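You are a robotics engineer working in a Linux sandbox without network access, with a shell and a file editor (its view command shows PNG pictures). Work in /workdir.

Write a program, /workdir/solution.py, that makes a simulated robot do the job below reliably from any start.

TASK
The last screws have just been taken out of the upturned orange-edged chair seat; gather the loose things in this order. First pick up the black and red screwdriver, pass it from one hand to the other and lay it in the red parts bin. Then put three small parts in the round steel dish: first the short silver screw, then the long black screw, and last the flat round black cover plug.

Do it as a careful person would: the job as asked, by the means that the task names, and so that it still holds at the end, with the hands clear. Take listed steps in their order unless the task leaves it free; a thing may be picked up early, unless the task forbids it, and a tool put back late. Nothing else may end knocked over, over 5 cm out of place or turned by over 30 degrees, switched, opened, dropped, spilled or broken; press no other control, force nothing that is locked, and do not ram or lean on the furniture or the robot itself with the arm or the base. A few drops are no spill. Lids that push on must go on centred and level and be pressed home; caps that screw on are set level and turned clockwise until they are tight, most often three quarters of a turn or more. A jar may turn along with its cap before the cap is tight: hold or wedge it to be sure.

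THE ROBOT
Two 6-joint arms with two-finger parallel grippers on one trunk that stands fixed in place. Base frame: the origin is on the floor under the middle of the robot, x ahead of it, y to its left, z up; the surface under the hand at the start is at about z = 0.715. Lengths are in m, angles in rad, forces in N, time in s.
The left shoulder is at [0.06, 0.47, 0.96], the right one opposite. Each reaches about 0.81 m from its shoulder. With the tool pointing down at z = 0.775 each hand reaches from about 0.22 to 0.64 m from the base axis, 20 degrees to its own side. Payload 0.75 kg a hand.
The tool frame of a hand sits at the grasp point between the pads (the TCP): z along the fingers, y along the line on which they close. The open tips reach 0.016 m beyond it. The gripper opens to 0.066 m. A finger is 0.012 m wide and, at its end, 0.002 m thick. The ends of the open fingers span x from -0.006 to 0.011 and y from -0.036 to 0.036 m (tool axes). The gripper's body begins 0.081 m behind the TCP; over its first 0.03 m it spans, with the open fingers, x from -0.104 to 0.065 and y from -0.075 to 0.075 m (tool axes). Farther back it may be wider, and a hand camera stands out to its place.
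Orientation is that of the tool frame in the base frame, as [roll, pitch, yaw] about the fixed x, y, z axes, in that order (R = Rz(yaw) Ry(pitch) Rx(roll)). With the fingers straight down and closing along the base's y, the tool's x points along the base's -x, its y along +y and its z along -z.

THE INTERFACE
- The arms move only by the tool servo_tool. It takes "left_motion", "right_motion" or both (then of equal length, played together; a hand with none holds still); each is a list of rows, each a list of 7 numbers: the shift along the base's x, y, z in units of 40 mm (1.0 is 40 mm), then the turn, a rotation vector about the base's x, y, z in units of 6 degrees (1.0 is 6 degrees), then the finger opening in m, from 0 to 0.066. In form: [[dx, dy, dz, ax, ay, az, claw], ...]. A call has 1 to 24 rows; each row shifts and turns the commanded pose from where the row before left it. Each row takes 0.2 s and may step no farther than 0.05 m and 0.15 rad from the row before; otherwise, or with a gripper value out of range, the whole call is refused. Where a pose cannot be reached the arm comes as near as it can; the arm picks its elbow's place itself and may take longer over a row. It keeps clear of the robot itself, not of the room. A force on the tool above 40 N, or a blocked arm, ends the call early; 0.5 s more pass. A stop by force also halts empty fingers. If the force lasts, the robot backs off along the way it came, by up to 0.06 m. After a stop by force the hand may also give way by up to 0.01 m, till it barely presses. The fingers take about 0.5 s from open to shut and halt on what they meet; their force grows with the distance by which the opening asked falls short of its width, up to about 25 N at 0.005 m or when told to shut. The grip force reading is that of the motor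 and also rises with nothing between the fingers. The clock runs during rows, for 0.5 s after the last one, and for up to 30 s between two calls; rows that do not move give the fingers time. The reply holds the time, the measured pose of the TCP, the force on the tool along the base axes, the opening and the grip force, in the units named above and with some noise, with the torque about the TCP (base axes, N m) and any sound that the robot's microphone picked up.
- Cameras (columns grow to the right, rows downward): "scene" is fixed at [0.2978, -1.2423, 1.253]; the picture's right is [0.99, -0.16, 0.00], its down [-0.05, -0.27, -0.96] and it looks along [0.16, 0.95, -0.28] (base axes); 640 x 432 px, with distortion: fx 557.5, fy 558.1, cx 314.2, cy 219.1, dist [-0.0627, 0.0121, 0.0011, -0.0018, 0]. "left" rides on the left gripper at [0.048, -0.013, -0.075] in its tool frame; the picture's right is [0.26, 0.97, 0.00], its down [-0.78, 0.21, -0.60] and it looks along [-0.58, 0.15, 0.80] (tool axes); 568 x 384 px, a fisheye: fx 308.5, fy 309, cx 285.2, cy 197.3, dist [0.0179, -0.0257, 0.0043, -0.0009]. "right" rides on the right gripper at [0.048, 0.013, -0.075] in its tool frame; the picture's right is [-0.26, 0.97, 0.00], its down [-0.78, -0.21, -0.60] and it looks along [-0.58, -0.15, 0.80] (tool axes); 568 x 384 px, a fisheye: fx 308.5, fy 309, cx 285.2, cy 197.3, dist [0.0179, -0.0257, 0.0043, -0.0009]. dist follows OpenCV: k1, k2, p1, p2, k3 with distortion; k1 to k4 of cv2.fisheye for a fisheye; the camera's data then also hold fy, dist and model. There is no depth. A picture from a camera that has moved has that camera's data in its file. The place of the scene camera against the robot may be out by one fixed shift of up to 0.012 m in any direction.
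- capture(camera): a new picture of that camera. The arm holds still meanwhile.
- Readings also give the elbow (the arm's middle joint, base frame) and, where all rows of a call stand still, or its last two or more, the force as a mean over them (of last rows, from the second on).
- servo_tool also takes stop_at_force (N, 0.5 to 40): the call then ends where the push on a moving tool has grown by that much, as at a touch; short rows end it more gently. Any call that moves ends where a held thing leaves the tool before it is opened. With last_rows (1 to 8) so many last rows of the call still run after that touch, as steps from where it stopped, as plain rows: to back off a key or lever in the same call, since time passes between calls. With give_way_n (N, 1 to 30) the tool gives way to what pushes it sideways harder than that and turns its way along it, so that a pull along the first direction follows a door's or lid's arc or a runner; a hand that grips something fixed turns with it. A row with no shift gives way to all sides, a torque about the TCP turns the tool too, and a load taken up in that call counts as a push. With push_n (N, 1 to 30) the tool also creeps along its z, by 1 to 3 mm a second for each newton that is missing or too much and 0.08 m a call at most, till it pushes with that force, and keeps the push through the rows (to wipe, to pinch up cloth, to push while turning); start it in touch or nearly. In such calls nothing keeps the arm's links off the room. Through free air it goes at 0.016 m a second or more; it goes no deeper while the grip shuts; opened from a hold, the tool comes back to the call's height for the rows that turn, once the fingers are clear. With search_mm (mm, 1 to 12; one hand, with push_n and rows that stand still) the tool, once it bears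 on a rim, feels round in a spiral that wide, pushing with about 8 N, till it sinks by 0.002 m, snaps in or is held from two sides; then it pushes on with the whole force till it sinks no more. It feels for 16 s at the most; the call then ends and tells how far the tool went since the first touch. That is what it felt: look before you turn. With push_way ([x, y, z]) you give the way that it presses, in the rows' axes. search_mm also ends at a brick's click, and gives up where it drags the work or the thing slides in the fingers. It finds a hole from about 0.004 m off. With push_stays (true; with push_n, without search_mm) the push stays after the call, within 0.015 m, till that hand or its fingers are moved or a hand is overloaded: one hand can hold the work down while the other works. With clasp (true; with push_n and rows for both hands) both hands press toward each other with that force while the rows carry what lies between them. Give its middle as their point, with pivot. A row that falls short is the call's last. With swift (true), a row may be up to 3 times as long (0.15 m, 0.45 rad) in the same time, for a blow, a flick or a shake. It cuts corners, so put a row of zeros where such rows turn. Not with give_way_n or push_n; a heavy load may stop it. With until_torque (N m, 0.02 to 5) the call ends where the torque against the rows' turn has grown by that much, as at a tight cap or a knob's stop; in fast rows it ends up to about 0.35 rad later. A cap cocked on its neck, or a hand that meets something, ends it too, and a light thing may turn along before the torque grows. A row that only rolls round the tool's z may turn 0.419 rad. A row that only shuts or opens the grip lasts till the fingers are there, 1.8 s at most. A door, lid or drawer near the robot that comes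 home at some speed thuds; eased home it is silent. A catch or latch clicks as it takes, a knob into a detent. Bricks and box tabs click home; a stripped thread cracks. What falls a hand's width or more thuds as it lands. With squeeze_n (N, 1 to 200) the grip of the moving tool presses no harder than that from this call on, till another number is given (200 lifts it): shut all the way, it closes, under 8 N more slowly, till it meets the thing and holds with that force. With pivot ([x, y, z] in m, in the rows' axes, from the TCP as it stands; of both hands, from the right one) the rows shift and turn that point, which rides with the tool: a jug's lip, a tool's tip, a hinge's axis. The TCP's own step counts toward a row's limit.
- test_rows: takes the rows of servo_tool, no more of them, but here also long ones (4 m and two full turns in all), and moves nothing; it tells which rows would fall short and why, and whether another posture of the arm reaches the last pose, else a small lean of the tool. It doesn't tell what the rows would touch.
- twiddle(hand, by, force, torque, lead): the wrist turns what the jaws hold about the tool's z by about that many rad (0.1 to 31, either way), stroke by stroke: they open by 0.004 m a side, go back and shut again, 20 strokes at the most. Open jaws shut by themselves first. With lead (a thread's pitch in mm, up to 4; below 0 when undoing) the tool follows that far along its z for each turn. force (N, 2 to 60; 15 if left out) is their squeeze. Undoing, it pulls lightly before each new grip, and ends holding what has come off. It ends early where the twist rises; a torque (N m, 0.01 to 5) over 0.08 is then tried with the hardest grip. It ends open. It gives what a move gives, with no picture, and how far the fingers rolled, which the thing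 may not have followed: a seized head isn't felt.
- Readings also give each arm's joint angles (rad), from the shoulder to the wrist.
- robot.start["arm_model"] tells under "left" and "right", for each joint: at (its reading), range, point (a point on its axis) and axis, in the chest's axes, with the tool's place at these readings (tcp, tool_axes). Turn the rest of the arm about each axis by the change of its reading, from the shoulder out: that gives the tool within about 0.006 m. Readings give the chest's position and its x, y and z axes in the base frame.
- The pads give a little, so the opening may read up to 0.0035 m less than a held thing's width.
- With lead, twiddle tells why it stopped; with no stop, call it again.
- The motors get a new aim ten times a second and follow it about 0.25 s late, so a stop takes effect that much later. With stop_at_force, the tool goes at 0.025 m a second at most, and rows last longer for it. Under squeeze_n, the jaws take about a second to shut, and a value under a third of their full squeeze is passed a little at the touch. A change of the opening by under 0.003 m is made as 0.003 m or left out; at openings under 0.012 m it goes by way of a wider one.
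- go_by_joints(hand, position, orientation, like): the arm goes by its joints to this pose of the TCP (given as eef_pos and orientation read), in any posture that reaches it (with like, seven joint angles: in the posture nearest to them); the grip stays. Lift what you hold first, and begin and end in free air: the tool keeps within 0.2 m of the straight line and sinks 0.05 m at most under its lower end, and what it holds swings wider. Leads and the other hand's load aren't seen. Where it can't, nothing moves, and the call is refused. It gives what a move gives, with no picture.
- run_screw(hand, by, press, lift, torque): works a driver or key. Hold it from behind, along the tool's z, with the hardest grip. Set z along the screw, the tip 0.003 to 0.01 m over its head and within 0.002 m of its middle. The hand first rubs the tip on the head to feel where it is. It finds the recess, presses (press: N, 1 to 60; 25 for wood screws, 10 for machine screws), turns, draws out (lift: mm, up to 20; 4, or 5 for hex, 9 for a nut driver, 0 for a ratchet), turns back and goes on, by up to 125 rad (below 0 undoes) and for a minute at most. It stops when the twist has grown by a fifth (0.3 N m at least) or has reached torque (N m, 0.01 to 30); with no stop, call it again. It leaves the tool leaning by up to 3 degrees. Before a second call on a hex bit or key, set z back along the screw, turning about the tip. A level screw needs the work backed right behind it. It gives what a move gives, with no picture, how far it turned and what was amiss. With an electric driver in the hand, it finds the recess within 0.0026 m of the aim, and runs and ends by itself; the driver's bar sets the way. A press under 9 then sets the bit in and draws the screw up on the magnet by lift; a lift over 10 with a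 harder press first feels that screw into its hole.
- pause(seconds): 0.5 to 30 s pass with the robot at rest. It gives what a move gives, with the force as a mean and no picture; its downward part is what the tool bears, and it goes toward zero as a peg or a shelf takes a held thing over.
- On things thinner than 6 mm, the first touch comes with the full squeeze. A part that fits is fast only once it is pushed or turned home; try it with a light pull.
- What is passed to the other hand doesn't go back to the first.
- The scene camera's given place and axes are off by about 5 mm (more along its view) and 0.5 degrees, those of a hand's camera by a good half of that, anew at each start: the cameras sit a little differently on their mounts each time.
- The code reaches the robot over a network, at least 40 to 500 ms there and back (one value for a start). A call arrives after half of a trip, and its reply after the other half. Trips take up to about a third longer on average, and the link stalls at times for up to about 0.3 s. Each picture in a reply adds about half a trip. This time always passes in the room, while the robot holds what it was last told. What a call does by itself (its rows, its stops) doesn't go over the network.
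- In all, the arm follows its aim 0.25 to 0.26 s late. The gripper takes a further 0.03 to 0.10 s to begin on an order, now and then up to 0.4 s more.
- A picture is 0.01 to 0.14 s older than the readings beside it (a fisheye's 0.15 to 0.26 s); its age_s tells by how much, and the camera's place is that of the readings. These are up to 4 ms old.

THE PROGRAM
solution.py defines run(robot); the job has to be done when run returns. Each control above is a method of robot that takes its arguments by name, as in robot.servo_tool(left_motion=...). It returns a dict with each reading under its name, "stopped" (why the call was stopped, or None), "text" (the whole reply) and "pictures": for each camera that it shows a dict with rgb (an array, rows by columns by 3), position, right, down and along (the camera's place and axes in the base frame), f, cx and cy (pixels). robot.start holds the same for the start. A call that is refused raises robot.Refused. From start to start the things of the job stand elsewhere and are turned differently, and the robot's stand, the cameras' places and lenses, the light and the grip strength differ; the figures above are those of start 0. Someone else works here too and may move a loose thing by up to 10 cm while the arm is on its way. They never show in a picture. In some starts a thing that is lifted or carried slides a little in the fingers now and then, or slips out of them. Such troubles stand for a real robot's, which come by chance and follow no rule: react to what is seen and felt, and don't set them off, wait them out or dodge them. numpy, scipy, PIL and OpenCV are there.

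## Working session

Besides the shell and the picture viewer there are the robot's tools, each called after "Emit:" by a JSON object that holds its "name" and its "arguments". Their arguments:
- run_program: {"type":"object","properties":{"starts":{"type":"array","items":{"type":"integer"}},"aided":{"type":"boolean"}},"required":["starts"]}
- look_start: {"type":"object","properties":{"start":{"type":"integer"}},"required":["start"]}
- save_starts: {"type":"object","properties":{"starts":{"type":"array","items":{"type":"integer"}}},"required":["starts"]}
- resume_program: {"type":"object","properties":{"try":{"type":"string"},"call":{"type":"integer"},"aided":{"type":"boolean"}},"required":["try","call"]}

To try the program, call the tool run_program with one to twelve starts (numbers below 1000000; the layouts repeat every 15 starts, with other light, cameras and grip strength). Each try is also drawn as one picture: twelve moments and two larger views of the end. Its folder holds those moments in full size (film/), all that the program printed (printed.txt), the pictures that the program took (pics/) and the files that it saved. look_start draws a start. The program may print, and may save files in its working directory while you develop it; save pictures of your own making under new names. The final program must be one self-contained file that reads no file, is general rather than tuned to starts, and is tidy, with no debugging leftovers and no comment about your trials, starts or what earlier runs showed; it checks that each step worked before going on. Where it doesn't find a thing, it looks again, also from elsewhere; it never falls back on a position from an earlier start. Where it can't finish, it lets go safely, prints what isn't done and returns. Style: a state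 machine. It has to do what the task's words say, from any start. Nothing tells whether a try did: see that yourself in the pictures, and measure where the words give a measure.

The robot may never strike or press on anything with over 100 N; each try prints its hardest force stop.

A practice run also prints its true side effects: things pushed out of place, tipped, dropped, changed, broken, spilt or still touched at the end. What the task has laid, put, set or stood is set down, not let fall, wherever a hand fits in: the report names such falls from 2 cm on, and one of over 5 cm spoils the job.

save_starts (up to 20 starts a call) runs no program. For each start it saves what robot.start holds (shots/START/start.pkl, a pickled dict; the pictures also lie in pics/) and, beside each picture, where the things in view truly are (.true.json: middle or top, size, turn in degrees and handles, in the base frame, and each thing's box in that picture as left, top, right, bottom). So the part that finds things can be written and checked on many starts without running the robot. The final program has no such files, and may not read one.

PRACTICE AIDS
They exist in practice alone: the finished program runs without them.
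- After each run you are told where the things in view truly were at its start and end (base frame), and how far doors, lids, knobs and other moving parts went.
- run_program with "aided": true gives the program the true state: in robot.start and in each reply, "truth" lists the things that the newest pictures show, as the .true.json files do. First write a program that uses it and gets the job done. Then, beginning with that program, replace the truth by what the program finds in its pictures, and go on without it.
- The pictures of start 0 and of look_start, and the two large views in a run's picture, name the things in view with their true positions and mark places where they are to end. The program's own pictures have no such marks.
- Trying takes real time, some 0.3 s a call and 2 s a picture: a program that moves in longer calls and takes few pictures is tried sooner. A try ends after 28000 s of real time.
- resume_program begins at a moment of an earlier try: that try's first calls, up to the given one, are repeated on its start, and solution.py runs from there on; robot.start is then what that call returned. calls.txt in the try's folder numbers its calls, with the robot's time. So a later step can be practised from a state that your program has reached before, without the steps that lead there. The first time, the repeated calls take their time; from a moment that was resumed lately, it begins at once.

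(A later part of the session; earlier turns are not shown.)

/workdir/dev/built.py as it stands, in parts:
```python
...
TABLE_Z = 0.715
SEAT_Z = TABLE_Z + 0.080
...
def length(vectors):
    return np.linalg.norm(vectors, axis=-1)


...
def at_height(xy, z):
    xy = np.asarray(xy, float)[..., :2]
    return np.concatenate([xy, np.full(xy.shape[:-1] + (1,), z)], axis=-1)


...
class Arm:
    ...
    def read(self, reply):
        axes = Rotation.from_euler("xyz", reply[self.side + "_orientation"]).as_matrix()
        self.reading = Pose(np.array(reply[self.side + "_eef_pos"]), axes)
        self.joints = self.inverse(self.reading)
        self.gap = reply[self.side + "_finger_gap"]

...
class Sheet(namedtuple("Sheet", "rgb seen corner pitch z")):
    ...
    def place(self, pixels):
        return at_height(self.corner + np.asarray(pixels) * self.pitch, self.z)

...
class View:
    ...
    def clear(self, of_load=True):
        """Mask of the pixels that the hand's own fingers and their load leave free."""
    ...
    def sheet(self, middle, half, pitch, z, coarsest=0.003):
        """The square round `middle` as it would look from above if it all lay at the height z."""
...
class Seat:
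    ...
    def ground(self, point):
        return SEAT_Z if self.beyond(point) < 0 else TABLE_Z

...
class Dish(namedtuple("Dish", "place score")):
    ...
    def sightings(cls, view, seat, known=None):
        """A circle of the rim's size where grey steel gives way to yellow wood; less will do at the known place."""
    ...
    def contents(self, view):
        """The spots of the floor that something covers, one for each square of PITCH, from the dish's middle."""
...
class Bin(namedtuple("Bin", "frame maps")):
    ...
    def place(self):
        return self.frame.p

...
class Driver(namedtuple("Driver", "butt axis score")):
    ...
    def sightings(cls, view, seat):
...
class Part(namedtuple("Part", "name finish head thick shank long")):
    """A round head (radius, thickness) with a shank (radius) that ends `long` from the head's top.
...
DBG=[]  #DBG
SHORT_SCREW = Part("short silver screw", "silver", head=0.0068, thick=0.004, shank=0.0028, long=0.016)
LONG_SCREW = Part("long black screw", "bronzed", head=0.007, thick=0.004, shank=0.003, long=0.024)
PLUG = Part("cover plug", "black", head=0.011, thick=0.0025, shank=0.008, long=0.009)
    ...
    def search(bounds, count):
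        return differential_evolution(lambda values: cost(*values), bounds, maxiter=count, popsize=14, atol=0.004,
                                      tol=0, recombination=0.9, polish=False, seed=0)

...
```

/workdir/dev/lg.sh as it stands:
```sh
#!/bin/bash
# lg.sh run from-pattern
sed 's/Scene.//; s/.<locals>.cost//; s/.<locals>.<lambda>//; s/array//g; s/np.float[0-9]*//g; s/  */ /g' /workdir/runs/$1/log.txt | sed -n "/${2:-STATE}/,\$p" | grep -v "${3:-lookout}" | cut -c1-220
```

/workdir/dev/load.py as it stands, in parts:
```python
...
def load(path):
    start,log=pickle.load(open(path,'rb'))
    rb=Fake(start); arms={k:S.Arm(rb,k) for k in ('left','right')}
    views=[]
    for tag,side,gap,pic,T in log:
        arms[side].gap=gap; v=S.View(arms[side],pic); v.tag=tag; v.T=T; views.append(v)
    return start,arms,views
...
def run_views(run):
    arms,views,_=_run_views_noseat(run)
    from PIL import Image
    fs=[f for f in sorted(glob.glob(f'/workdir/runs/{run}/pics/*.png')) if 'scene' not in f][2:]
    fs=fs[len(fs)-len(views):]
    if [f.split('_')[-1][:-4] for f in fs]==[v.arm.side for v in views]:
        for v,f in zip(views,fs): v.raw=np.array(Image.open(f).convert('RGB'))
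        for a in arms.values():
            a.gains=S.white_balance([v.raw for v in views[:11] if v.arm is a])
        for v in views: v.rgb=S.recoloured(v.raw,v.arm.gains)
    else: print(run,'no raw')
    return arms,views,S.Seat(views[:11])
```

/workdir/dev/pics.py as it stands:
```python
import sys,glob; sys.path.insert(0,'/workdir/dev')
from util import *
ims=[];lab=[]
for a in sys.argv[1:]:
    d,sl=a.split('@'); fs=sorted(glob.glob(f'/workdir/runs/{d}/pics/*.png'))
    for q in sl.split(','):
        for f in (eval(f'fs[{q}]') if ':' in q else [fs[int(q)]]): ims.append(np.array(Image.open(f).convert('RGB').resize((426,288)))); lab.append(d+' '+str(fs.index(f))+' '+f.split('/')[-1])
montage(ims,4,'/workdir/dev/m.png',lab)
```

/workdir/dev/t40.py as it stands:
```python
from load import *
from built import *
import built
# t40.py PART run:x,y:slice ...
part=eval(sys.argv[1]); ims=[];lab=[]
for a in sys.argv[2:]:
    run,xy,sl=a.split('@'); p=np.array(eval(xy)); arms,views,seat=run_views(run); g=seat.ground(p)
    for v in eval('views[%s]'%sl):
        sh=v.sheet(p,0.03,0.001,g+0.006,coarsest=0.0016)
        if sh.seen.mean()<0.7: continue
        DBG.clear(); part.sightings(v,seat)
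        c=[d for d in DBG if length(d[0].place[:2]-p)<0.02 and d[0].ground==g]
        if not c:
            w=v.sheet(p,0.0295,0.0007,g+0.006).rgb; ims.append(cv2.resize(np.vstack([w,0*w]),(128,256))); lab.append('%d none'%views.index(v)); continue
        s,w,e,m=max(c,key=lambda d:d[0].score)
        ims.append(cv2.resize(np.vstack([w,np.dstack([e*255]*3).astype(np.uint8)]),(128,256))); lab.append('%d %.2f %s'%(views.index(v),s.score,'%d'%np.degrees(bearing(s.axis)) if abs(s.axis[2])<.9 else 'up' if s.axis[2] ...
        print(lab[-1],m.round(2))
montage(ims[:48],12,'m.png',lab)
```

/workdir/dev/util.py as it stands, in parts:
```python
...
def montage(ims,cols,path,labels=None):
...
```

Emit:
{"name": "run_program", "arguments": {"starts": [73,80,81,82,83,84,85,86]}}

```text
start 73: the program ran to its end; ended at 645 s after 251 calls; force stops 0; side effects: none; picture: runs/039_start73/film.png
truly, at the start (base frame, m): cross-head screwdriver middle [0.557, 0.268, 0.808], turned -172.0 degrees; parts bin middle [0.639, -0.237, 0.777], turned 138.0 degrees; short screw middle [0.391, 0.2, 0.802], turned -90.0 degrees; parts dish middle [0.32, -0.159, 0.727], turned 67.0 degrees; long screw middle [0.41, 0.08, 0.8], turned -90.0 degrees; cover plug middle [0.268, 0.033, 0.719], turned -167.0 degrees; front left wheel pair middle [0.4, 0.918, 0.964], turned to 0.0 degrees (shut 0.0, open 360.0); castor middle [0.423, 0.933, 0.965], turned -70.0 degrees; washer middle [0.291, -0.25, 0.716], turned -90.0 degrees; castor middle [0.343, 1.025, 0.965], turned -120.0 degrees; front right wheel pair middle [0.316, 1.032, 0.964], turned to 0.0 degrees (shut 0.0, open 360.0); front right castor hole middle [0.637, 0.903, 0.981], turned to 0.0 degrees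 (shut 0.0, open 360.0)
truly, at the end (base frame, m): cross-head screwdriver middle [0.634, -0.276, 0.792], turned -135.0 degrees; parts bin middle [0.641, -0.235, 0.778], turned 139.0 degrees; short screw middle [0.339, -0.173, 0.724], turned -129.0 degrees; parts dish middle [0.32, -0.159, 0.727], turned 67.0 degrees; long screw middle [0.41, 0.08, 0.8], turned -90.0 degrees; cover plug middle [0.268, 0.033, 0.719], turned -167.0 degrees; front left armrest hole middle [0.349, 0.316, 0.787], slid to -0.0001 (shut 0.0, open 0.0); back left armrest hole middle [0.513, 0.372, 0.787], slid to -0.0001 (shut 0.0, open 0.0); front left plate hole middle [0.439, 0.278, 0.787], slid to -0.0001 (shut 0.0, open 0.0); washer middle [0.291, -0.25, 0.716], turned -90.0 degrees; front right plate hole middle [0.439, 0.142, 0.787], slid to -0.0001 (shut 0.0, open 0.0); front right armrest hole middle [0.349, 0.104, 0.787], slid to -0.0001 (shut 0.0, open 0.0); chair seat middle [0.575, 0.21, 0.763], turned -90.0 degrees; seat plate middle [0.645, -0.635, 0.746], turned -90.0 degrees
truly, parts that move: front left wheel pair turns from 0 (shut) to 360 (open) degrees: 0 at the start, 0 to 0 on the way, 0 at the end; front right wheel pair turns from 0 (shut) to 360 (open) degrees: 0 at the start, 0 to 0 on the way, 0 at the end; front right castor hole turns from 0 (shut) to 360 (open) degrees: 0 at the start, 0 to 0 on the way, 0 at the end; front left plate hole slides from 0 (shut) to 0 (open) mm: -0 at the start, -0.1 to -0 on the way, -0.1 at the end; front right plate hole slides from 0 (shut) to 0 (open) mm: -0 at the start, -0.1 to -0 on the way, -0.1 at the end; front left armrest hole slides from 0 (shut) to 0 (open) mm: -0 at the start, -0.1 to -0 on the way, -0.1 at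 the end; back right armrest hole slides from 0 (shut) to 0 (open) mm: -0 at the start, -0.1 to -0 on the way, -0.1 at the end; front right armrest hole slides from 0 (shut) to 0 (open) mm: -0 at the start, -0.1 to -0 on the way, -0.1 at the end
check_part: the short silver screw is not in the dish
find_part: the short silver screw is not in sight
pick_part: the right fingers shut to 0 mm, which is no proper hold
pick_part: the right fingers shut to 0 mm, which is no proper hold
Not put away: short silver screw, long black screw, cover plug

start 80: the program ran to its end; ended at 370 s after 130 calls; force stops 0; side effects: none; picture: runs/039_start80/film.png
truly, at the start (base frame, m): cross-head screwdriver middle [0.566, 0.157, 0.808], turned -172.0 degrees; parts bin middle [0.691, -0.323, 0.777], turned -39.0 degrees; short screw middle [0.4, 0.089, 0.802], turned -90.0 degrees; parts dish middle [0.345, -0.258, 0.727], turned 138.0 degrees; long screw middle [0.419, -0.031, 0.8], turned -90.0 degrees; cover plug middle [0.282, -0.014, 0.719], turned 44.0 degrees; chair seat middle [0.584, 0.099, 0.763], turned -90.0 degrees
truly, at the end (base frame, m): cross-head screwdriver middle [0.674, -0.349, 0.762], turned -144.0 degrees; parts bin middle [0.691, -0.323, 0.778], turned -39.0 degrees; short screw middle [0.332, -0.248, 0.724], turned -35.0 degrees; parts dish middle [0.344, -0.259, 0.727], turned 138.0 degrees; long screw middle [0.37, -0.265, 0.724], turned -58.0 degrees; cover plug middle [0.34, -0.282, 0.723], turned 74.0 degrees; washer middle [0.3, -0.361, 0.716], turned -90.0 degrees; back left armrest hole middle [0.522, 0.261, 0.787], slid to -0.0002 (shut 0.0, open 0.0); seat plate middle [0.595, -0.685, 0.746], turned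 -90.0 degrees; tilt tension knob middle [0.647, -0.685, 0.764], turned to 0.0 degrees (shut 0.0, open 720.0)
truly, parts that move: front left wheel pair turns from 0 (shut) to 360 (open) degrees: 0 at the start, 0 to 0 on the way, 0 at the end; front right armrest hole slides from 0 (shut) to 0 (open) mm: -0 at the start, -0.2 to -0 on the way, -0.2 at the end; front left plate hole slides from 0 (shut) to 0 (open) mm: -0 at the start, -0.2 to -0 on the way, -0.2 at the end; front left armrest hole slides from 0 (shut) to 0 (open) mm: -0 at the start, -0 to -0 on the way, -0 at the end; front right plate hole slides from 0 (shut) to 0 (open) mm: -0 at the start, -0.2 to -0 on the way, -0.2 at the end; back right armrest hole slides from 0 (shut) to 0 (open) mm: -0 at the start, -0.1 to -0 on the way, -0.1 at the end; back left armrest hole slides from 0 (shut) to 0 (open) mm: -0 at the start, -0.2 to -0 on the way, -0.2 at the end; tilt tension knob turns from 0 (shut) to 720 (open) degrees: 0 at the start, 0 to 0 on the way, 0 at the end
All put away.

start 81: the program ran to its end; ended at 527 s after 185 calls; force stops 0; side effects: none; picture: runs/039_start81/film.png
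truly, at the start (base frame, m): cross-head screwdriver middle [0.716, 0.268, 0.808], turned -172.0 degrees; parts bin middle [0.713, -0.304, 0.777], turned -89.0 degrees; short screw middle [0.55, 0.2, 0.802], turned -90.0 degrees; parts dish middle [0.467, -0.162, 0.727], turned 168.0 degrees; long screw middle [0.569, 0.08, 0.8], turned -90.0 degrees; cover plug middle [0.313, -0.102, 0.719], turned 15.0 degrees; front left wheel pair middle [0.4, 0.918, 0.964], turned to 0.0 degrees (shut 0.0, open 360.0); castor middle [0.423, 0.934, 0.965], turned -70.0 degrees; castor middle [0.343, 1.025, 0.965], turned -120.0 degrees; front right wheel pair middle [0.316, 1.032, 0.964], turned to 0.0 degrees (shut 0.0, open 360.0); front right castor hole middle [0.637, 0.903, 0.981], turned to 0.0 degrees (shut 0.0, open 360.0); washer middle [0.45, -0.25, 0.716], turned -90.0 degrees
truly, at the end (base frame, m): cross-head screwdriver middle [0.687, -0.292, 0.762], turned 178.0 degrees; parts bin middle [0.713, -0.304, 0.778], turned -89.0 degrees; short screw middle [0.464, -0.177, 0.724], turned 144.0 degrees; parts dish middle [0.467, -0.162, 0.727], turned 168.0 degrees; long screw middle [0.467, -0.149, 0.724], turned 128.0 degrees; cover plug middle [0.49, -0.167, 0.723], turned -34.0 degrees; washer middle [0.45, -0.25, 0.716], turned -90.0 degrees; seat plate middle [0.645, -0.635, 0.746], turned -90.0 degrees
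truly, parts that move: front left wheel pair turns from 0 (shut) to 360 (open) degrees: 0 at the start, 0 to 0 on the way, 0 at the end; front right wheel pair turns from 0 (shut) to 360 (open) degrees: 0 at the start, 0 to 0 on the way, 0 at the end; front right castor hole turns from 0 (shut) to 360 (open) degrees: 0 at the start, 0 to 0 on the way, 0 at the end; front right armrest hole slides from 0 (shut) to 0 (open) mm: -0 at the start, -0.2 to -0 on the way, -0.2 at the end; front left plate hole slides from 0 (shut) to 0 (open) mm: -0 at the start, -0.2 to -0 on the way, -0.2 at the end; front left armrest hole slides from 0 (shut) to 0 (open) mm: -0 at the start, -0.2 to -0 on the way, -0.2 at the end; tilt tension knob turns from 0 (shut) to 720 (open) degrees: 0 at the start, 0 to 0 on the way, 0 at the end; front right plate hole slides from 0 (shut) to 0 (open) mm: -0 at the start, -0 to -0 on the way, -0 at the end
All put away.

start 82: the program ran to its end; ended at 483 s after 160 calls; force stops 0; side effects: none; picture: runs/039_start82/film.png
truly, at the start (base frame, m): cross-head screwdriver middle [0.58, 0.268, 0.808], turned -172.0 degrees; parts bin middle [0.625, -0.233, 0.777], turned -129.0 degrees; short screw middle [0.414, 0.2, 0.802], turned -90.0 degrees; parts dish middle [0.371, -0.132, 0.727], turned 90.0 degrees; long screw middle [0.433, 0.08, 0.8], turned -90.0 degrees; cover plug middle [0.251, -0.043, 0.719], turned 78.0 degrees; front left wheel pair middle [0.4, 0.918, 0.964], turned to 0.0 degrees (shut 0.0, open 360.0); castor middle [0.423, 0.934, 0.965], turned -70.0 degrees; washer middle [0.314, -0.25, 0.716], turned -90.0 degrees; castor middle [0.343, 1.025, 0.965], turned -120.0 degrees; front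 right wheel pair middle [0.316, 1.032, 0.964], turned to 0.0 degrees (shut 0.0, open 360.0); front right castor hole middle [0.637, 0.903, 0.981], turned to 0.0 degrees (shut 0.0, open 360.0); front right armrest hole middle [0.372, 0.104, 0.787], slid to -0.0 (shut 0.0, open 0.0)
truly, at the end (base frame, m): cross-head screwdriver middle [0.659, -0.246, 0.792], turned -35.0 degrees; parts bin middle [0.625, -0.233, 0.778], turned -129.0 degrees; short screw middle [0.376, -0.11, 0.727], turned -114.0 degrees; parts dish middle [0.372, -0.13, 0.727], turned 90.0 degrees; long screw middle [0.376, -0.144, 0.724], turned -49.0 degrees; cover plug middle [0.353, -0.124, 0.723], turned 92.0 degrees; washer middle [0.314, -0.25, 0.716], turned -90.0 degrees; seat plate middle [0.645, -0.635, 0.746], turned -90.0 degrees; chair seat middle [0.598, 0.21, 0.763], turned -90.0 degrees
truly, parts that move: front left wheel pair turns from 0 (shut) to 360 (open) degrees: 0 at the start, 0 to 0 on the way, 0 at the end; front right wheel pair turns from 0 (shut) to 360 (open) degrees: 0 at the start, 0 to 0 on the way, 0 at the end; front right castor hole turns from 0 (shut) to 360 (open) degrees: 0 at the start, 0 to 0 on the way, 0 at the end; front right armrest hole slides from 0 (shut) to 0 (open) mm: -0 at the start, -0.1 to -0 on the way, -0.1 at the end; front left plate hole slides from 0 (shut) to 0 (open) mm: -0 at the start, -0.1 to -0 on the way, -0.1 at the end; front right plate hole slides from 0 (shut) to 0 (open) mm: -0 at the start, -0 to -0 on the way, -0 at the end; front left armrest hole slides from 0 (shut) to 0 (open) mm: -0 at the start, -0.1 to -0 on the way, -0.1 at the end; back right armrest hole slides from 0 (shut) to 0 (open) mm: -0 at the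 start, -0 to -0 on the way, -0 at the end
All put away.

start 83: the program ran to its end; ended at 522 s after 166 calls; force stops 0; side effects: none; picture: runs/039_start83/film.png
truly, at the start (base frame, m): cross-head screwdriver middle [0.616, 0.22, 0.808], turned -172.0 degrees; parts bin middle [0.73, -0.208, 0.777], turned -66.0 degrees; short screw middle [0.45, 0.152, 0.802], turned -90.0 degrees; parts dish middle [0.432, -0.198, 0.727], turned -21.0 degrees; long screw middle [0.469, 0.032, 0.8], turned -90.0 degrees; cover plug middle [0.322, -0.221, 0.719], turned 174.0 degrees; front left wheel pair middle [0.4, 0.918, 0.964], turned to 0.0 degrees (shut 0.0, open 360.0); castor middle [0.423, 0.934, 0.965], turned -70.0 degrees; washer middle [0.35, -0.298, 0.716], turned -90.0 degrees; front right castor hole middle [0.637, 0.903, 0.981], turned to 0.0 degrees (shut 0.0, open 360.0); castor middle [0.343, 1.025, 0.965], turned -120.0 degrees; front right wheel pair middle [0.316, 1.032, 0.964], turned to 0.0 degrees (shut 0.0, open 360.0)
truly, at the end (base frame, m): cross-head screwdriver middle [0.683, -0.263, 0.806], turned -58.0 degrees; parts bin middle [0.73, -0.208, 0.778], turned -66.0 degrees; short screw middle [0.436, -0.206, 0.724], turned -32.0 degrees; parts dish middle [0.428, -0.2, 0.727], turned -20.0 degrees; long screw middle [0.416, -0.188, 0.724], turned -102.0 degrees; cover plug middle [0.448, -0.182, 0.723], turned 160.0 degrees; washer middle [0.35, -0.298, 0.716], turned -90.0 degrees; seat plate middle [0.645, -0.635, 0.746], turned -90.0 degrees
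truly, parts that move: front left wheel pair turns from 0 (shut) to 360 (open) degrees: 0 at the start, 0 to 0 on the way, 0 at the end; front right castor hole turns from 0 (shut) to 360 (open) degrees: 0 at the start, 0 to 0 on the way, 0 at the end; front right wheel pair turns from 0 (shut) to 360 (open) degrees: 0 at the start, 0 to 0 on the way, 0 at the end; front left armrest hole slides from 0 (shut) to 0 (open) mm: -0 at the start, -0 to -0 on the way, -0 at the end; front right plate hole slides from 0 (shut) to 0 (open) mm: -0 at the start, -0 to -0 on the way, -0 at the end; front right armrest hole slides from 0 (shut) to 0 (open) mm: -0 at the start, -0 to -0 on the way, -0 at the end; back right armrest hole slides from 0 (shut) to 0 (open) mm: -0 at the start, -0 to -0 on the way, -0 at the end; front left plate hole slides from 0 (shut) to 0 (open) mm: -0 at the start, -0 to -0 on the way, -0 at the end
All put away.

start 84: the program ran to its end; ended at 460 s after 146 calls; force stops 0; side effects: none; picture: runs/039_start84/film.png
truly, at the start (base frame, m): cross-head screwdriver middle [0.616, 0.071, 0.808], turned -172.0 degrees; parts bin middle [0.603, -0.369, 0.777], turned 163.0 degrees; short screw middle [0.45, 0.003, 0.802], turned -90.0 degrees; parts dish middle [0.4, -0.338, 0.727], turned -59.0 degrees; long screw middle [0.469, -0.117, 0.8], turned -90.0 degrees; cover plug middle [0.284, -0.248, 0.719], turned 73.0 degrees; front left wheel pair middle [0.4, 0.918, 0.964], turned to 0.0 degrees (shut 0.0, open 360.0); castor middle [0.423, 0.934, 0.965], turned -70.0 degrees
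truly, at the end (base frame, m): cross-head screwdriver middle [0.608, -0.354, 0.76], turned 77.0 degrees; parts bin middle [0.603, -0.369, 0.778], turned 163.0 degrees; short screw middle [0.394, -0.377, 0.724], turned -69.0 degrees; parts dish middle [0.4, -0.338, 0.727], turned -59.0 degrees; long screw middle [0.39, -0.338, 0.724], turned -71.0 degrees; cover plug middle [0.421, -0.329, 0.723], turned 48.0 degrees; washer middle [0.35, -0.447, 0.716], turned -90.0 degrees; seat plate middle [0.645, -0.635, 0.746], turned -90.0 degrees; back left armrest hole middle [0.572, 0.175, 0.787], slid to -0.0002 (shut 0.0, open 0.0)
truly, parts that move: front left wheel pair turns from 0 (shut) to 360 (open) degrees: 0 at the start, 0 to 0 on the way, 0 at the end; front left plate hole slides from 0 (shut) to 0 (open) mm: -0 at the start, -0.2 to -0 on the way, -0.2 at the end; front left armrest hole slides from 0 (shut) to 0 (open) mm: -0 at the start, -0.1 to -0 on the way, -0.1 at the end; front right plate hole slides from 0 (shut) to 0 (open) mm: -0 at the start, -0.2 to -0 on the way, -0.2 at the end; front right armrest hole slides from 0 (shut) to 0 (open) mm: -0 at the start, -0.2 to -0 on the way, -0.2 at the end; tilt tension knob turns from 0 (shut) to 720 (open) degrees: 0 at the start, 0 to 0 on the way, 0 at the end; back left armrest hole slides from 0 (shut) to 0 (open) mm: -0 at the start, -0.2 to -0 on the way, -0.2 at the end; swivel seat turns from 0 (shut) to 360 (open) degrees: 0 at the start, 0 to 0 on the way, 0 at the end
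hand_over: the right camera does not see the screwdriver in the left hand
All put away.

start 85: the program ran to its end; ended at 784 s after 311 calls; force stops 0; side effects: none; picture: runs/039_start85/film.png
truly, at the start (base frame, m): cross-head screwdriver middle [0.566, 0.304, 0.808], turned -172.0 degrees; parts bin middle [0.677, -0.263, 0.777], turned 30.0 degrees; short screw middle [0.4, 0.236, 0.802], turned -90.0 degrees; parts dish middle [0.378, -0.121, 0.727], turned -84.0 degrees; long screw middle [0.419, 0.116, 0.8], turned -90.0 degrees; cover plug middle [0.222, -0.02, 0.719], turned -83.0 degrees; front left wheel pair middle [0.35, 0.918, 0.964], turned to 0.0 degrees (shut 0.0, open 360.0); castor middle [0.373, 0.934, 0.965], turned -70.0 degrees; front right castor hole middle [0.587, 0.903, 0.981], turned to 0.0 degrees (shut 0.0, open 360.0); castor middle [0.293, 1.025, 0.965], turned -120.0 degrees; front right wheel pair middle [0.266, 1.032, 0.964], turned to 0.0 degrees (shut 0.0, open 360.0); washer middle [0.3, -0.214, 0.716], turned -90.0 degrees; front left armrest hole middle [0.358, 0.352, 0.787], slid to -0.0 (shut 0.0, open 0.0)
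truly, at the end (base frame, m): cross-head screwdriver middle [0.695, -0.224, 0.81], turned 26.0 degrees; parts bin middle [0.674, -0.264, 0.778], turned 31.0 degrees; short screw middle [0.393, -0.112, 0.724], turned -131.0 degrees; parts dish middle [0.378, -0.121, 0.727], turned -84.0 degrees; long screw middle [0.38, -0.145, 0.724], turned 148.0 degrees; cover plug middle [0.356, -0.123, 0.723], turned -40.0 degrees; front left plate hole middle [0.448, 0.314, 0.787], slid to -0.0001 (shut 0.0, open 0.0); back left armrest hole middle [0.522, 0.408, 0.787], slid to -0.0001 (shut 0.0, open 0.0); washer middle [0.3, -0.214, 0.716], turned -90.0 degrees; seat plate middle [0.595, -0.635, 0.746], turned -90.0 degrees; chair seat middle [0.584, 0.246, 0.763], turned -90.0 degrees; tilt tension knob middle [0.647, -0.635, 0.764], turned to 0.0 degrees (shut 0.0, open 720.0)
truly, parts that move: front left wheel pair turns from 0 (shut) to 360 (open) degrees: 0 at the start, 0 to 0 on the way, 0 at the end; front right castor hole turns from 0 (shut) to 360 (open) degrees: 0 at the start, 0 to 0 on the way, 0 at the end; front right wheel pair turns from 0 (shut) to 360 (open) degrees: 0 at the start, 0 to 0 on the way, 0 at the end; front left armrest hole slides from 0 (shut) to 0 (open) mm: -0 at the start, -0.1 to -0 on the way, -0.1 at the end; tilt tension knob turns from 0 (shut) to 720 (open) degrees: 0 at the start, 0 to 0 on the way, 0 at the end; front right armrest hole slides from 0 (shut) to 0 (open) mm: -0 at the start, -0.1 to -0 on the way, -0.1 at the end; front left plate hole slides from 0 (shut) to 0 (open) mm: -0 at the start, -0.1 to -0 on the way, -0.1 at the end; front right plate hole slides from 0 (shut) to 0 (open) mm: -0 at the start, -0.1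 to -0 on the way, -0.1 at the end
find_part: the long black screw is not in sight
find_part: the long black screw is not in sight
pick_part: the right fingers shut to 0 mm, which is no proper hold
All put away.

start 86: the program ran to its end; ended at 413 s after 151 calls; force stops 0; side effects: none; picture: runs/039_start86/film.png
truly, at the start (base frame, m): cross-head screwdriver middle [0.573, 0.268, 0.808], turned -172.0 degrees; parts bin middle [0.556, -0.228, 0.777], turned -173.0 degrees; short screw middle [0.407, 0.2, 0.802], turned -90.0 degrees; parts dish middle [0.366, -0.168, 0.727], turned -83.0 degrees; long screw middle [0.426, 0.08, 0.8], turned -90.0 degrees; cover plug middle [0.259, -0.151, 0.719], turned 38.0 degrees; washer middle [0.307, -0.25, 0.716], turned -90.0 degrees
truly, at the end (base frame, m): cross-head screwdriver middle [0.554, -0.215, 0.761], turned 101.0 degrees; parts bin middle [0.557, -0.231, 0.778], turned -173.0 degrees; short screw middle [0.387, -0.161, 0.727], turned -109.0 degrees; parts dish middle [0.366, -0.168, 0.727], turned -83.0 degrees; long screw middle [0.364, -0.178, 0.724], turned -24.0 degrees; cover plug middle [0.361, -0.145, 0.723], turned 48.0 degrees; washer middle [0.307, -0.25, 0.716], turned -90.0 degrees; seat plate middle [0.645, -0.635, 0.746], turned -90.0 degrees; chair seat middle [0.591, 0.21, 0.763], turned -90.0 degrees
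truly, parts that move: front left plate hole slides from 0 (shut) to 0 (open) mm: -0 at the start, -0.1 to -0 on the way, -0.1 at the end; front right plate hole slides from 0 (shut) to 0 (open) mm: -0 at the start, -0.1 to -0 on the way, -0.1 at the end; front left armrest hole slides from 0 (shut) to 0 (open) mm: -0 at the start, -0.1 to -0 on the way, -0.1 at the end; back right armrest hole slides from 0 (shut) to 0 (open) mm: -0 at the start, -0.1 to -0 on the way, -0.1 at the end; front right armrest hole slides from 0 (shut) to 0 (open) mm: -0 at the start, -0.1 to -0 on the way, -0.1 at the end; back left armrest hole slides from 0 (shut) to 0 (open) mm: -0 at the start, -0.1 to -0 on the way, -0.1 at the end; tilt tension knob turns from 0 (shut) to 720 (open) degrees: 0 at the start, 0 to 0 on the way, 0 at the end; back right plate hole slides from 0 (shut) to 0 (open) mm: -0 at the start, -0.1 to -0 on the way, -0.1 at the end
All put away.
```

```bash
cd /workdir/dev && export OMP_NUM_THREADS=1 && sed -i 's/a.gains=S.white_balance(\[v.raw for v in views\[:11\] if v.arm is a\])/P=[v.raw for v in views[:11] if v.arm is a]; a.gains=S.white_balance(P)*S.dimming(P)/' load.py; ./lg.sh 039_start73 "STATE lay_part" "cheapest\|sight \[\]\|approach" | cut -c1-220 | head -40; echo; grep -an "STATE\|TROUBLE" /workdir/runs/039_start85/log.txt | cut -c1-70| tail -22; cat t43.py t44.py
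```

```text
[102 300] STATE lay_part
[104 303] dish [Dish(place=([ 0.3246, -0.1631, 0.717 ]), score=0.6785835163320131)]
[107 309] release err [0.5117 0.5271 0.8648]
[109 314] STATE check_part
[111 317] dish [Dish(place=([ 0.3256, -0.1617, 0.717 ]), score=0.8728491901816389)]
[111 317] contents 0 0 0
[113 320] dish [Dish(place=([ 0.327 , -0.1624, 0.717 ]), score=0.6524674240135542)]
[113 320] contents 0 0 0
[115 324] dish [Dish(place=([ 0.3263, -0.16 , 0.717 ]), score=0.9394148554631773)]
[115 324] contents 0 37 37
[115 324] TROUBLE the short silver screw is not in the dish
[115 324] STATE recover
[116 326] STATE find_part
[120 331] sight [(([ 0.3704, -0.2108, 0.7215]), ([ 0.61, 0.73, -0.32]), (0.66))]
[122 335] sight [(([ 0.3678, -0.2171, 0.7215]), ([-0.73, -0.61, -0.32]), (0.69))]
[124 339] sight [(([ 0.2908, -0.1042, 0.7215]), ([ 0.16, 0.93, -0.32]), (0.73))]
[128 346] sight [(([0.3559, 0.1007, 0.8015]), ([-0.93, -0.16, -0.32]), (0.78))]
[130 350] sight [(([0.5055, 0.0447, 0.8015]), ([ 0.89, -0.32, -0.32]), (0.89)), (([0.2723, 0.028 , 0.729 ]), ([-0., -0., -1.]), (0.67))]
[140 379] sight [(([ 0.2185, -0.0799, 0.729 ]), ([-0., -0., -1.]), (0.71))]
[142 385] sight [(([ 0.39 , -0.1536, 0.7215]), ([ 0.82, -0.47, -0.32]), (0.7))]
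[154 409] sight [(([ 0.1992, -0.4042, 0.7215]), ([-0.89, 0.32, -0.32]), (0.69))]
[164 440] sight [(([0.164 , 0.1708, 0.7215]), ([-0.47, -0.82, -0.32]), (0.8))]
[186 494] TROUBLE the short silver screw is not in sight
[186 494] STATE recover
[187 497] STATE find_part
[198 521] sight [(([ 0.2527, -0.1466, 0.7215]), ([-0.73, 0.61, -0.32]), (0.85))]
[200 525] sight [(([ 0.2231, -0.1938, 0.7215]), ([ 0.82, 0.47, -0.32]), (0.67))]
[202 529] sight [(([ 0.2927, -0.2456, 0.7215]), ([ 0.47, -0.82, -0.32]), (0.91))]
[208 543] sight [(([ 0.2376, -0.2141, 0.7215]), ([ 0.61, -0.73, -0.32]), (0.66))]
[210 549] sight [(([0.4344, 0.1437, 0.8015]), ([ 0.32, -0.89, -0.32]), (0.73))]
[212 554] sight [(([0.3561, 0.1062, 0.8015]), ([-0.82, -0.47, -0.32]), (0.81))]
[214 558] sight [(([0.4173, 0.0767, 0.8015]), ([-0.61, 0.73, -0.32]), (0.66)), (([0.4374, 0.1395, 0.8015]), ([-0.82, -0.47, -0.32]), (0.75))]
[223 584] sight [(([0.3464, 0.1001, 0.8015]), ([ 0.73, 0.61, -0.32]), (0.83)), (([0.2732, 0.0272, 0.7215]), ([-0.32, 0.89, -0.32]), (0.69))]
[225 589] sight [(([0.4155, 0.076 , 0.8015]), ([-0.47, 0.82, -0.32]), (0.71)), (([0.4362, 0.1384, 0.8015]), ([ 0.73, 0.61, -0.32]), (0.72))]
[227 592] sight [(([0.3475, 0.1005, 0.8015]), ([ 0.61, 0.73, -0.32]), (0.86))]
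[227 592] joined [0.3473 0.0999 0.8015] [ 0.6098 0.7267 -0.3162] 0.821222155596129
[227 592] STATE pick_part
[229 596] shift [0. 0. 0.] 0
[233 606] gap right 0.0
[235 610] TROUBLE the right fingers shut to 0 mm, which is no proper hold

82:[107 304] STATE find_part
88:[112 316] STATE pick_part
98:[120 334] STATE bring_nearer
102:[127 348] STATE find_part
157:[188 489] TROUBLE the long black screw is not in sight
158:[188 489] STATE recover
159:[189 491] STATE find_part
202:[241 631] TROUBLE the long black screw is not in sight
203:[241 631] STATE recover
204:[242 633] STATE find_part
212:[248 646] STATE pick_part
220:[256 665] STATE lay_part
224:[263 682] STATE check_part
228:[265 685] STATE find_part
234:[269 694] STATE pick_part
248:[285 728] TROUBLE the right fingers shut to 0 mm, which is no prop
249:[285 728] STATE recover
250:[286 729] STATE find_part
258:[292 741] STATE pick_part
267:[301 759] STATE lay_part
271:[308 776] STATE check_part
275:[310 778] STATE finish
from load import *
from built import *
import built,os
built.LOG=lambda *a:0
# dish contents in all aimed views
if not os.path.exists('dishviews.pkl'):
    out=[]
    for path in sorted(glob.glob('/workdir/runs/0[23]*_start*/dump.pkl')):
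        run=path.split('/')[-2]
        if int(run[:3])<27: continue
        arms,views,seat=run_views(run); n=0
        for k,v in enumerate(views):
            if k<11 or v.arm.side!='right' or len(v.load) or n>=4: continue
            hand=v.camera.then(v.arm.mount.inverse()); t=hand.out(v.arm.mount.p+0.25*rot_y(-0.3)[:,2])
            if abs(t[2]-TABLE_Z)>0.012: continue
            d=Dish.sightings(v,seat)
            if d and length(d[0].place-t)<0.03: out.append((run,k,tuple(d[0]))); n+=1
    pickle.dump(out,open('dishviews.pkl','wb'))
out=pickle.load(open('dishviews.pkl','rb')); ims=[];lab=[];last=None
print(len(out))
for run,k,d in eval('out[%s]'%sys.argv[1]):
    if run!=last: arms,views,seat=run_views(run); last=run; old=np.zeros((0,3))
    c=Dish(*d).contents(views[k]); rgb,m=DBG[-1]
    new=(cdist(c,old).min(1,initial=1)>0.004).sum(); old=c
    im=cv2.resize(rgb,None,fx=1.5,fy=1.5); cs,_=cv2.findContours(cv2.resize(m.astype(np.uint8),None,fx=1.5,fy=1.5),0,1); cv2.drawContours(im,cs,-1,(255,0,0),1)
    ims.append(im); lab.append('%s %d %d'%(run[1:3]+run[-3:],k,new))
montage(ims,8,'m.png',lab)
from load import *
from built import *
run,xy,sl=sys.argv[1].split('@'); arms,views,seat=run_views(run); p=np.array(eval(xy)); p=at_height(p,seat.ground(p)); ims=[];lab=[]
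for v in eval('views[%s]'%sl):
    im=v.rgb.copy(); cs,_=cv2.findContours(v.clear(),0,1); cv2.drawContours(im,cs,-1,(0,0,255),1); cv2.circle(im,tuple(int(x) for x in v.project(p)),25,(0,255,0),1); ims.append(cv2.resize(im,None,fx=.67,fy=.67)); lab.append(str(views.index(v))+' '+str(v.camera.p.round(2)))
montage(ims,4,'m.png',lab)
```

```bash
cd /workdir/dev && export OMP_NUM_THREADS=1 && sed -n '98,112p;204,266p' /workdir/runs/039_start85/log.txt | grep -av "sight \[\]" | sed 's/array//g;s/np.float..//g;s/  */ /g' | cut -c1-200; cat > t52.py <<'E'
from load import *
from built import *
run,xy,sl=sys.argv[1].split('@'); arms,views,seat=run_views(run); d=Dish(at_height(eval(xy),Dish.FLOOR_Z),1); ims=[];lab=[]
for v in eval('views[%s]'%sl):
    s=Dish.sightings(v,seat,d)
    if not s: continue
    c=s[0].contents(v); rgb,m=DBG[-1]
    im=cv2.resize(rgb,None,fx=2,fy=2); cs,_=cv2.findContours(cv2.resize(m.astype(np.uint8),None,fx=2,fy=2),0,1); cv2.drawContours(im,cs,-1,(255,0,0),1)
    ims.append(im); lab.append('%d %d'%(views.index(v),len(c)))
montage(ims,6,'m2.png',lab)
E
python t52.py 039_start73@0.325,-0.161@24:32; python pics.py 039_start85@35:43
```

```text
[120 334] STATE bring_nearer
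[122 338] dish []
[122 338] room 0.060096696
[125 344] release err [ 0.5695 -1.633 0.8543]
[127 348] STATE find_part
[127 348] cheapest Scene.lookout.<locals>.cost 0.03 [-0.021 0.182 -0.149] 630
[131 360] cheapest Scene.lookout.<locals>.cost 0.13 [-0.021 0.363 0.165] 546
[133 363] cheapest Scene.lookout.<locals>.cost 0.09 [-0.164 0.215 -0.211] 672
[135 367] sight [(([0.3444, 0.1353, 0.8019]), ([ 0.85, 0.49, -0.2 ]), (0.78))]
[135 367] cheapest Scene.lookout.<locals>.cost 0.44 [-0.072 0.66 0.366] 588
[137 371] cheapest Scene.lookout.<locals>.cost 0.4 [-0.282 0.621 -0.141] 504
[242 633] STATE find_part
[242 633] cheapest Scene.lookout.<locals>.cost 0.03 [-0.022 0.183 -0.144] 630
[244 638] sight [(([ 0.3286, -0.0119, 0.7219]), ([ 0.49, -0.85, -0.2 ]), (0.92))]
[244 638] cheapest Scene.lookout.<locals>.cost 0.03 [-0.009 0.184 0.174] 546
[246 642] cheapest Scene.lookout.<locals>.cost 0.04 [-0.076 0.191 -0.368] 630
[248 646] sight [(([ 0.3286, -0.0124, 0.7219]), ([ 0.49, -0.85, -0.2 ]), (0.91))]
[248 646] joined [ 0.3286 -0.0121 0.7219] [ 0.4903 -0.8492 -0.1961] 0.9132419559303602
[248 646] STATE pick_part
[248 646] cheapest Scene.pinch.<locals>.cost 0.06 [1.043 0.019] 364
[250 652] shift [0. 0. 0.] 0
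[251 656] approach 0.03 [ 0.9 -0.8 -0.1]
[252 658] approach 0.01 [ 0.1 -1.3 -3. ]
[253 659] approach 0.0 [1.8 1.1 2.6]
[254 660] approach + [-0.4 -0.4 0.3]
[255 663] gap right 0.0123
[256 665] STATE lay_part
[256 665] cheapest Scene.dish_pose.<locals>.cost 0.0 [ 0.02 -1.209 -0.001 0.002] 1232
[258 670] dish [Dish(place=([ 0.3791, -0.1202, 0.717 ]), score=0.8504521700752683)]
[261 677] release err [0.7846 1.0137 2.1524]
[263 682] STATE check_part
[263 682] cheapest Scene.lookout.<locals>.cost 0.0 [ 0.031 0.019 -0.001] 378
[265 685] dish [Dish(place=([ 0.38 , -0.1209, 0.717 ]), score=0.955850386370539)]
[265 685] contents 161 389 222
[265 685] STATE find_part
[265 685] cheapest Scene.lookout.<locals>.cost 0.0 [ 0.01 0.04 -0.146] 630
[267 690] sight [(([ 0.2221, -0.0191, 0.7163]), ([0., 0., 1.]), (0.99))]
[267 690] cheapest Scene.lookout.<locals>.cost 0.0 [0.001 0.023 0.182] 504
[269 694] sight [(([ 0.2227, -0.0191, 0.7162]), ([0., 0., 1.]), (0.97)), (([ 0.1763, -0.0056, 0.7228]), ([-0., -0., -1.]), (0.75))]
[269 694] joined [ 0.2224 -0.0191 0.7163] [0. 0. 1.] 0.9741622417068075
[269 694] STATE pick_part
[269 694] cheapest Scene.pinch.<locals>.cost 0.15 [-0.932 -0.329] 448
[271 698] shift [-0.0185 0.0089 -0. ] 1
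[272 702] approach 0.03 [-0.1 -0.8 0.6]
[273 704] approach 0.01 [ 1.1 -1. -1. ]
[274 706] approach 0.0 [-0.5 0.1 0.4]
[275 708] gap right 0.0205
[277 712] approach 0.03 [-4.7 -3.7 -8.8]
[278 714] approach 0.01 [1.7 1.1 2.6]
[279 716] approach 0.0 [2.4 2.9 7.8]
[280 717] approach + [-2.4 -2.9 -4.2]
[281 719] approach + [-2.2 -3.1 -3.2]
[282 720] approach + [1.2 2.8 2.3]
[283 723] gap right 0.0
[285 728] TROUBLE the right fingers shut to 0 mm, which is no proper hold
[285 728] STATE recover
[286 729] STATE find_part
[286 729] cheapest Scene.lookout.<locals>.cost 0.0 [-0.01 0.04 -0.123] 630
[288 733] sight [(([ 0.2207, -0.0136, 0.7162]), ([0., 0., 1.]), (0.98))]
[288 733] cheapest Scene.lookout.<locals>.cost 0.0 [-0.053 0.034 0.19 ] 672
[290 736] sight [(([ 0.1761, -0.0059, 0.7228]), ([-0., -0., -1.]), (0.74))]
[290 736] cheapest Scene.lookout.<locals>.cost 0.73 [-0.98 -0.071 0.326] 672
[292 741] sight [(([ 0.1793, -0.0279, 0.7228]), ([-0., -0., -1.]), (0.74)), (([ 0.2206, -0.0139, 0.7162]), ([0., 0., 1.]), (0.94)), (([0.179 , 0.017 , 0.7228]), ([-0., -0., -1.]), (0.67))]
[292 741] joined [ 0.2206 -0.0138 0.7162] [0. 0. 1.] 0.9595169133669819
[292 741] STATE pick_part
[292 741] cheapest Scene.pinch.<locals>.cost 0.17 [-1.035 -0.336] 476
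[294 745] shift [-0.5215 0.0463 0. ] 2
[295 748] approach 0.03 [ 0.8 -0.3 6.9]
[296 750] approach 0.01 [-0.1 0.2 0.2]
[297 752] approach 0.0 [-0.8 -1.6 -1.3]
[298 753] approach + [-0.3 0.5 -1.3]
[299 755] approach + [-0.7 0.3 -0.7]
[300 758] gap right 0.0146
numpy/_core/fromnumeric.py:3860: RuntimeWarning: Mean of empty slice.
  return _methods._mean(a, axis=axis, dtype=dtype,
numpy/_core/_methods.py:136: RuntimeWarning: invalid value encountered in divide
  ret = um.true_divide(
/workdir/dev/built.py:702: RuntimeWarning: invalid value encountered in cast
  rgb = np.where(floor[..., None], sheet.rgb, np.median(sheet.rgb[floor], axis=0)).astype(np.uint8)
```

View /workdir/dev/m2.png

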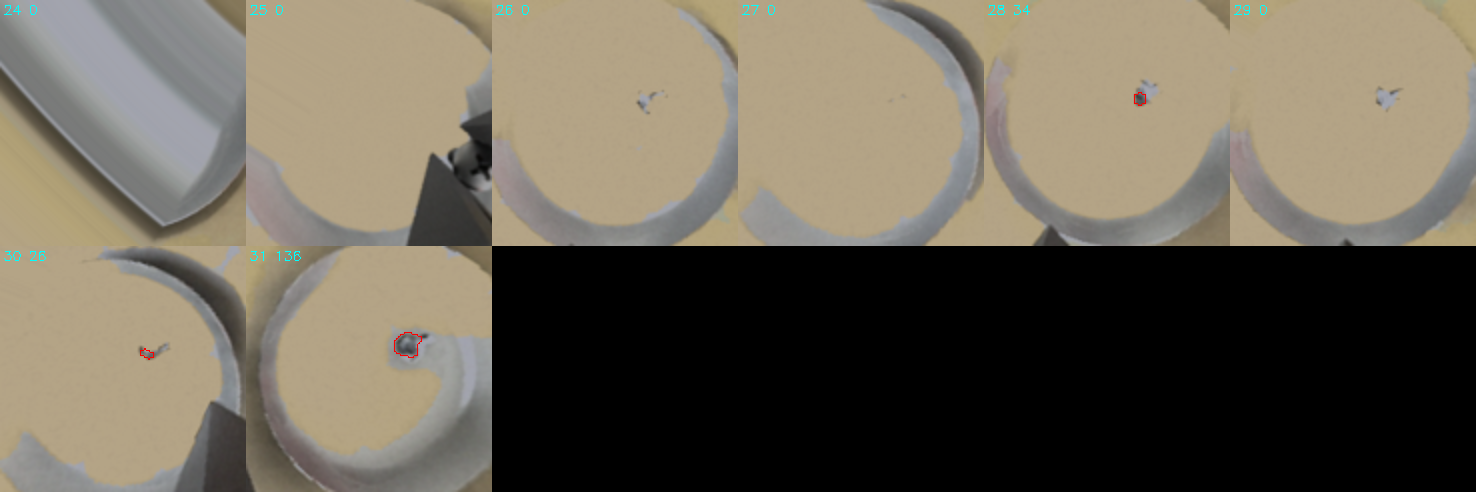

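View /workdir/dev/m.png

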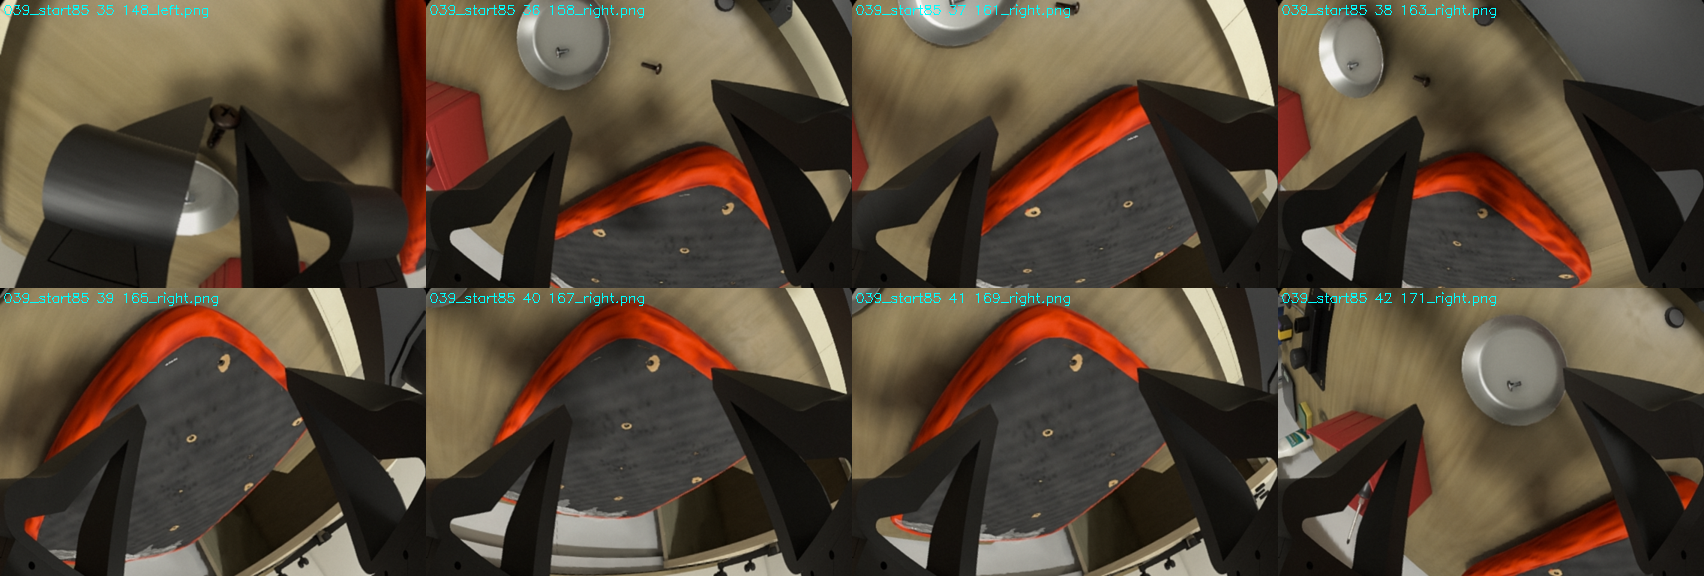

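```bash
cd /workdir/dev && export OMP_NUM_THREADS=1 && python t40.py LONG_SCREW 039_start85@0.329,-0.012@28:90 && cat > t53.py <<'E'
from load import *
from built import *
import built,os
built.LOG=lambda *a:0
# tint statistics of blobs whose shape fits well, with tint limits lifted
for k in Part.TINTS: Part.TINTS[k]=[(-9,-9,-9),(9,9,9)]
out=[]
for run in sys.argv[2:]:
    try: arms,views,seat=run_views(run)
    except Exception as e: print(run,e); continue
    log=open(f'/workdir/runs/{run}/log.txt').read().split('\n')
    # joined places that were then really pinched
    import re
    idx=0; spots=[]; cur=None
    for l in log:
        if ' joined ' in l: cur=np.array([float(x) for x in l.split('[')[2].split(']')[0].split()])
        if 'STATE bring_nearer' in l or 'STATE lay_part' in l:
            if cur is not None: spots.append((idx,cur)); cur=None
        m=re.search(r'contents (\d+) (\d+) (\d+)',l)
        if m and int(m[3])>(44,47,114)[min(idx,2)]: idx+=1
    for i,p in spots:
        if i>2: continue
        part=(SHORT_SCREW,LONG_SCREW,PLUG)[i]; g=seat.ground(p); n=0
        for k,v in enumerate(views[:90]):
            sh=v.sheet(p,0.02,0.002,g+0.006,coarsest=0.0013)
            if sh.seen.mean()<0.95 or n>=4: continue
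            DBG.clear(); part.sightings(v,seat)
            for s,w,e,m in DBG:
                if s.score>0.8 and s.ground==g and length(s.place[:2]-p[:2])<0.008: out.append((run,k,i,g,s.score,m,w)); n+=1
pickle.dump(out,open(sys.argv[1],'wb'))
E
R=$(cd ../runs; ls -d 027* 028* 029* 030* 031* 032* 039*); A=$(echo "$R" | awk 'NR%2'); B=$(echo "$R" | awk 'NR%2==0'); (timeout 560 python t53.py ta.pkl $A & timeout 560 python t53.py tb.pkl $B; wait)
```

```text
31 -1.00 up [-1.01  0.09  0.01]
33 -1.00 up [-0.86  0.05  0.02]
38 -1.00 up [-1.18  0.1   0.06]
58 -1.00 up [-0.99  0.07  0.  ]
59 -1.00 up [-1.14  0.09  0.06]
60 -1.00 up [-0.89  0.07  0.02]
62 -1.00 up [-0.89  0.07  0.02]
79 0.92 -59 [-1.    0.07 -0.  ]
80 -1.00 up [-1.02  0.07  0.  ]
81 0.91 -59 [-0.84  0.07 -0.01]
82 -1.00 up [-0.83  0.05  0.02]
```

```bash
cd /workdir/dev && cat > t54.py <<'E'
from load import *
from built import *
o=pickle.load(open('ta.pkl','rb'))+pickle.load(open('tb.pkl','rb'))
for i,part in enumerate((SHORT_SCREW,LONG_SCREW,PLUG)):
    for g in (SEAT_Z,TABLE_Z):
        m=np.array([r[5] for r in o if r[2]==i and r[3]==g])
        if not len(m): continue
        lo,hi=Part.TINTS[part.finish,g]
        print(part.name,round(g,3),len(m),'lim',lo,hi,'out',((m<lo)|(m>hi)).sum(0))
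        print('  ',' '.join(str(q.round(2)) for q in np.percentile(m,[0,3,50,97,100],axis=0).T))
E
python t54.py
```

```text
short silver screw 0.795 194 lim (-0.1, -0.07, -0.07) (1.5, 0.07, 0.1) out [3 2 0]
   [-0.38  0.12  0.58  0.65  0.67] [-0.02 -0.01 -0.    0.01  0.14] [0.   0.   0.02 0.03 0.09]
short silver screw 0.715 105 lim (-0.6, -0.15, -0.35) (0.8, 0.03, -0.045) out [2 2 2]
   [-0.73 -0.47 -0.25 -0.07  0.05] [-0.07 -0.07 -0.03 -0.    0.05] [-0.19 -0.18 -0.13 -0.06 -0.02]
long black screw 0.795 189 lim (-1.2, 0.05, 0.03) (-0.05, 0.22, 0.17) out [0 0 0]
   [-0.65 -0.61 -0.4  -0.21 -0.16] [0.08 0.08 0.11 0.13 0.14] [0.05 0.06 0.08 0.1  0.11]
long black screw 0.715 21 lim (-1.8, -0.03, -0.3) (-0.4, 0.15, 0.0) out [0 0 6]
   [-1.18 -1.08 -0.88 -0.79 -0.78] [0.05 0.05 0.06 0.09 0.1 ] [-0.04 -0.04 -0.02  0.04  0.06]
cover plug 0.715 173 lim (-1.4, -0.15, -0.4) (-0.15, 0.0, -0.1) out [0 0 0]
   [-0.9  -0.79 -0.63 -0.49 -0.41] [-0.06 -0.06 -0.05 -0.03 -0.02] [-0.25 -0.24 -0.2  -0.13 -0.13]
```

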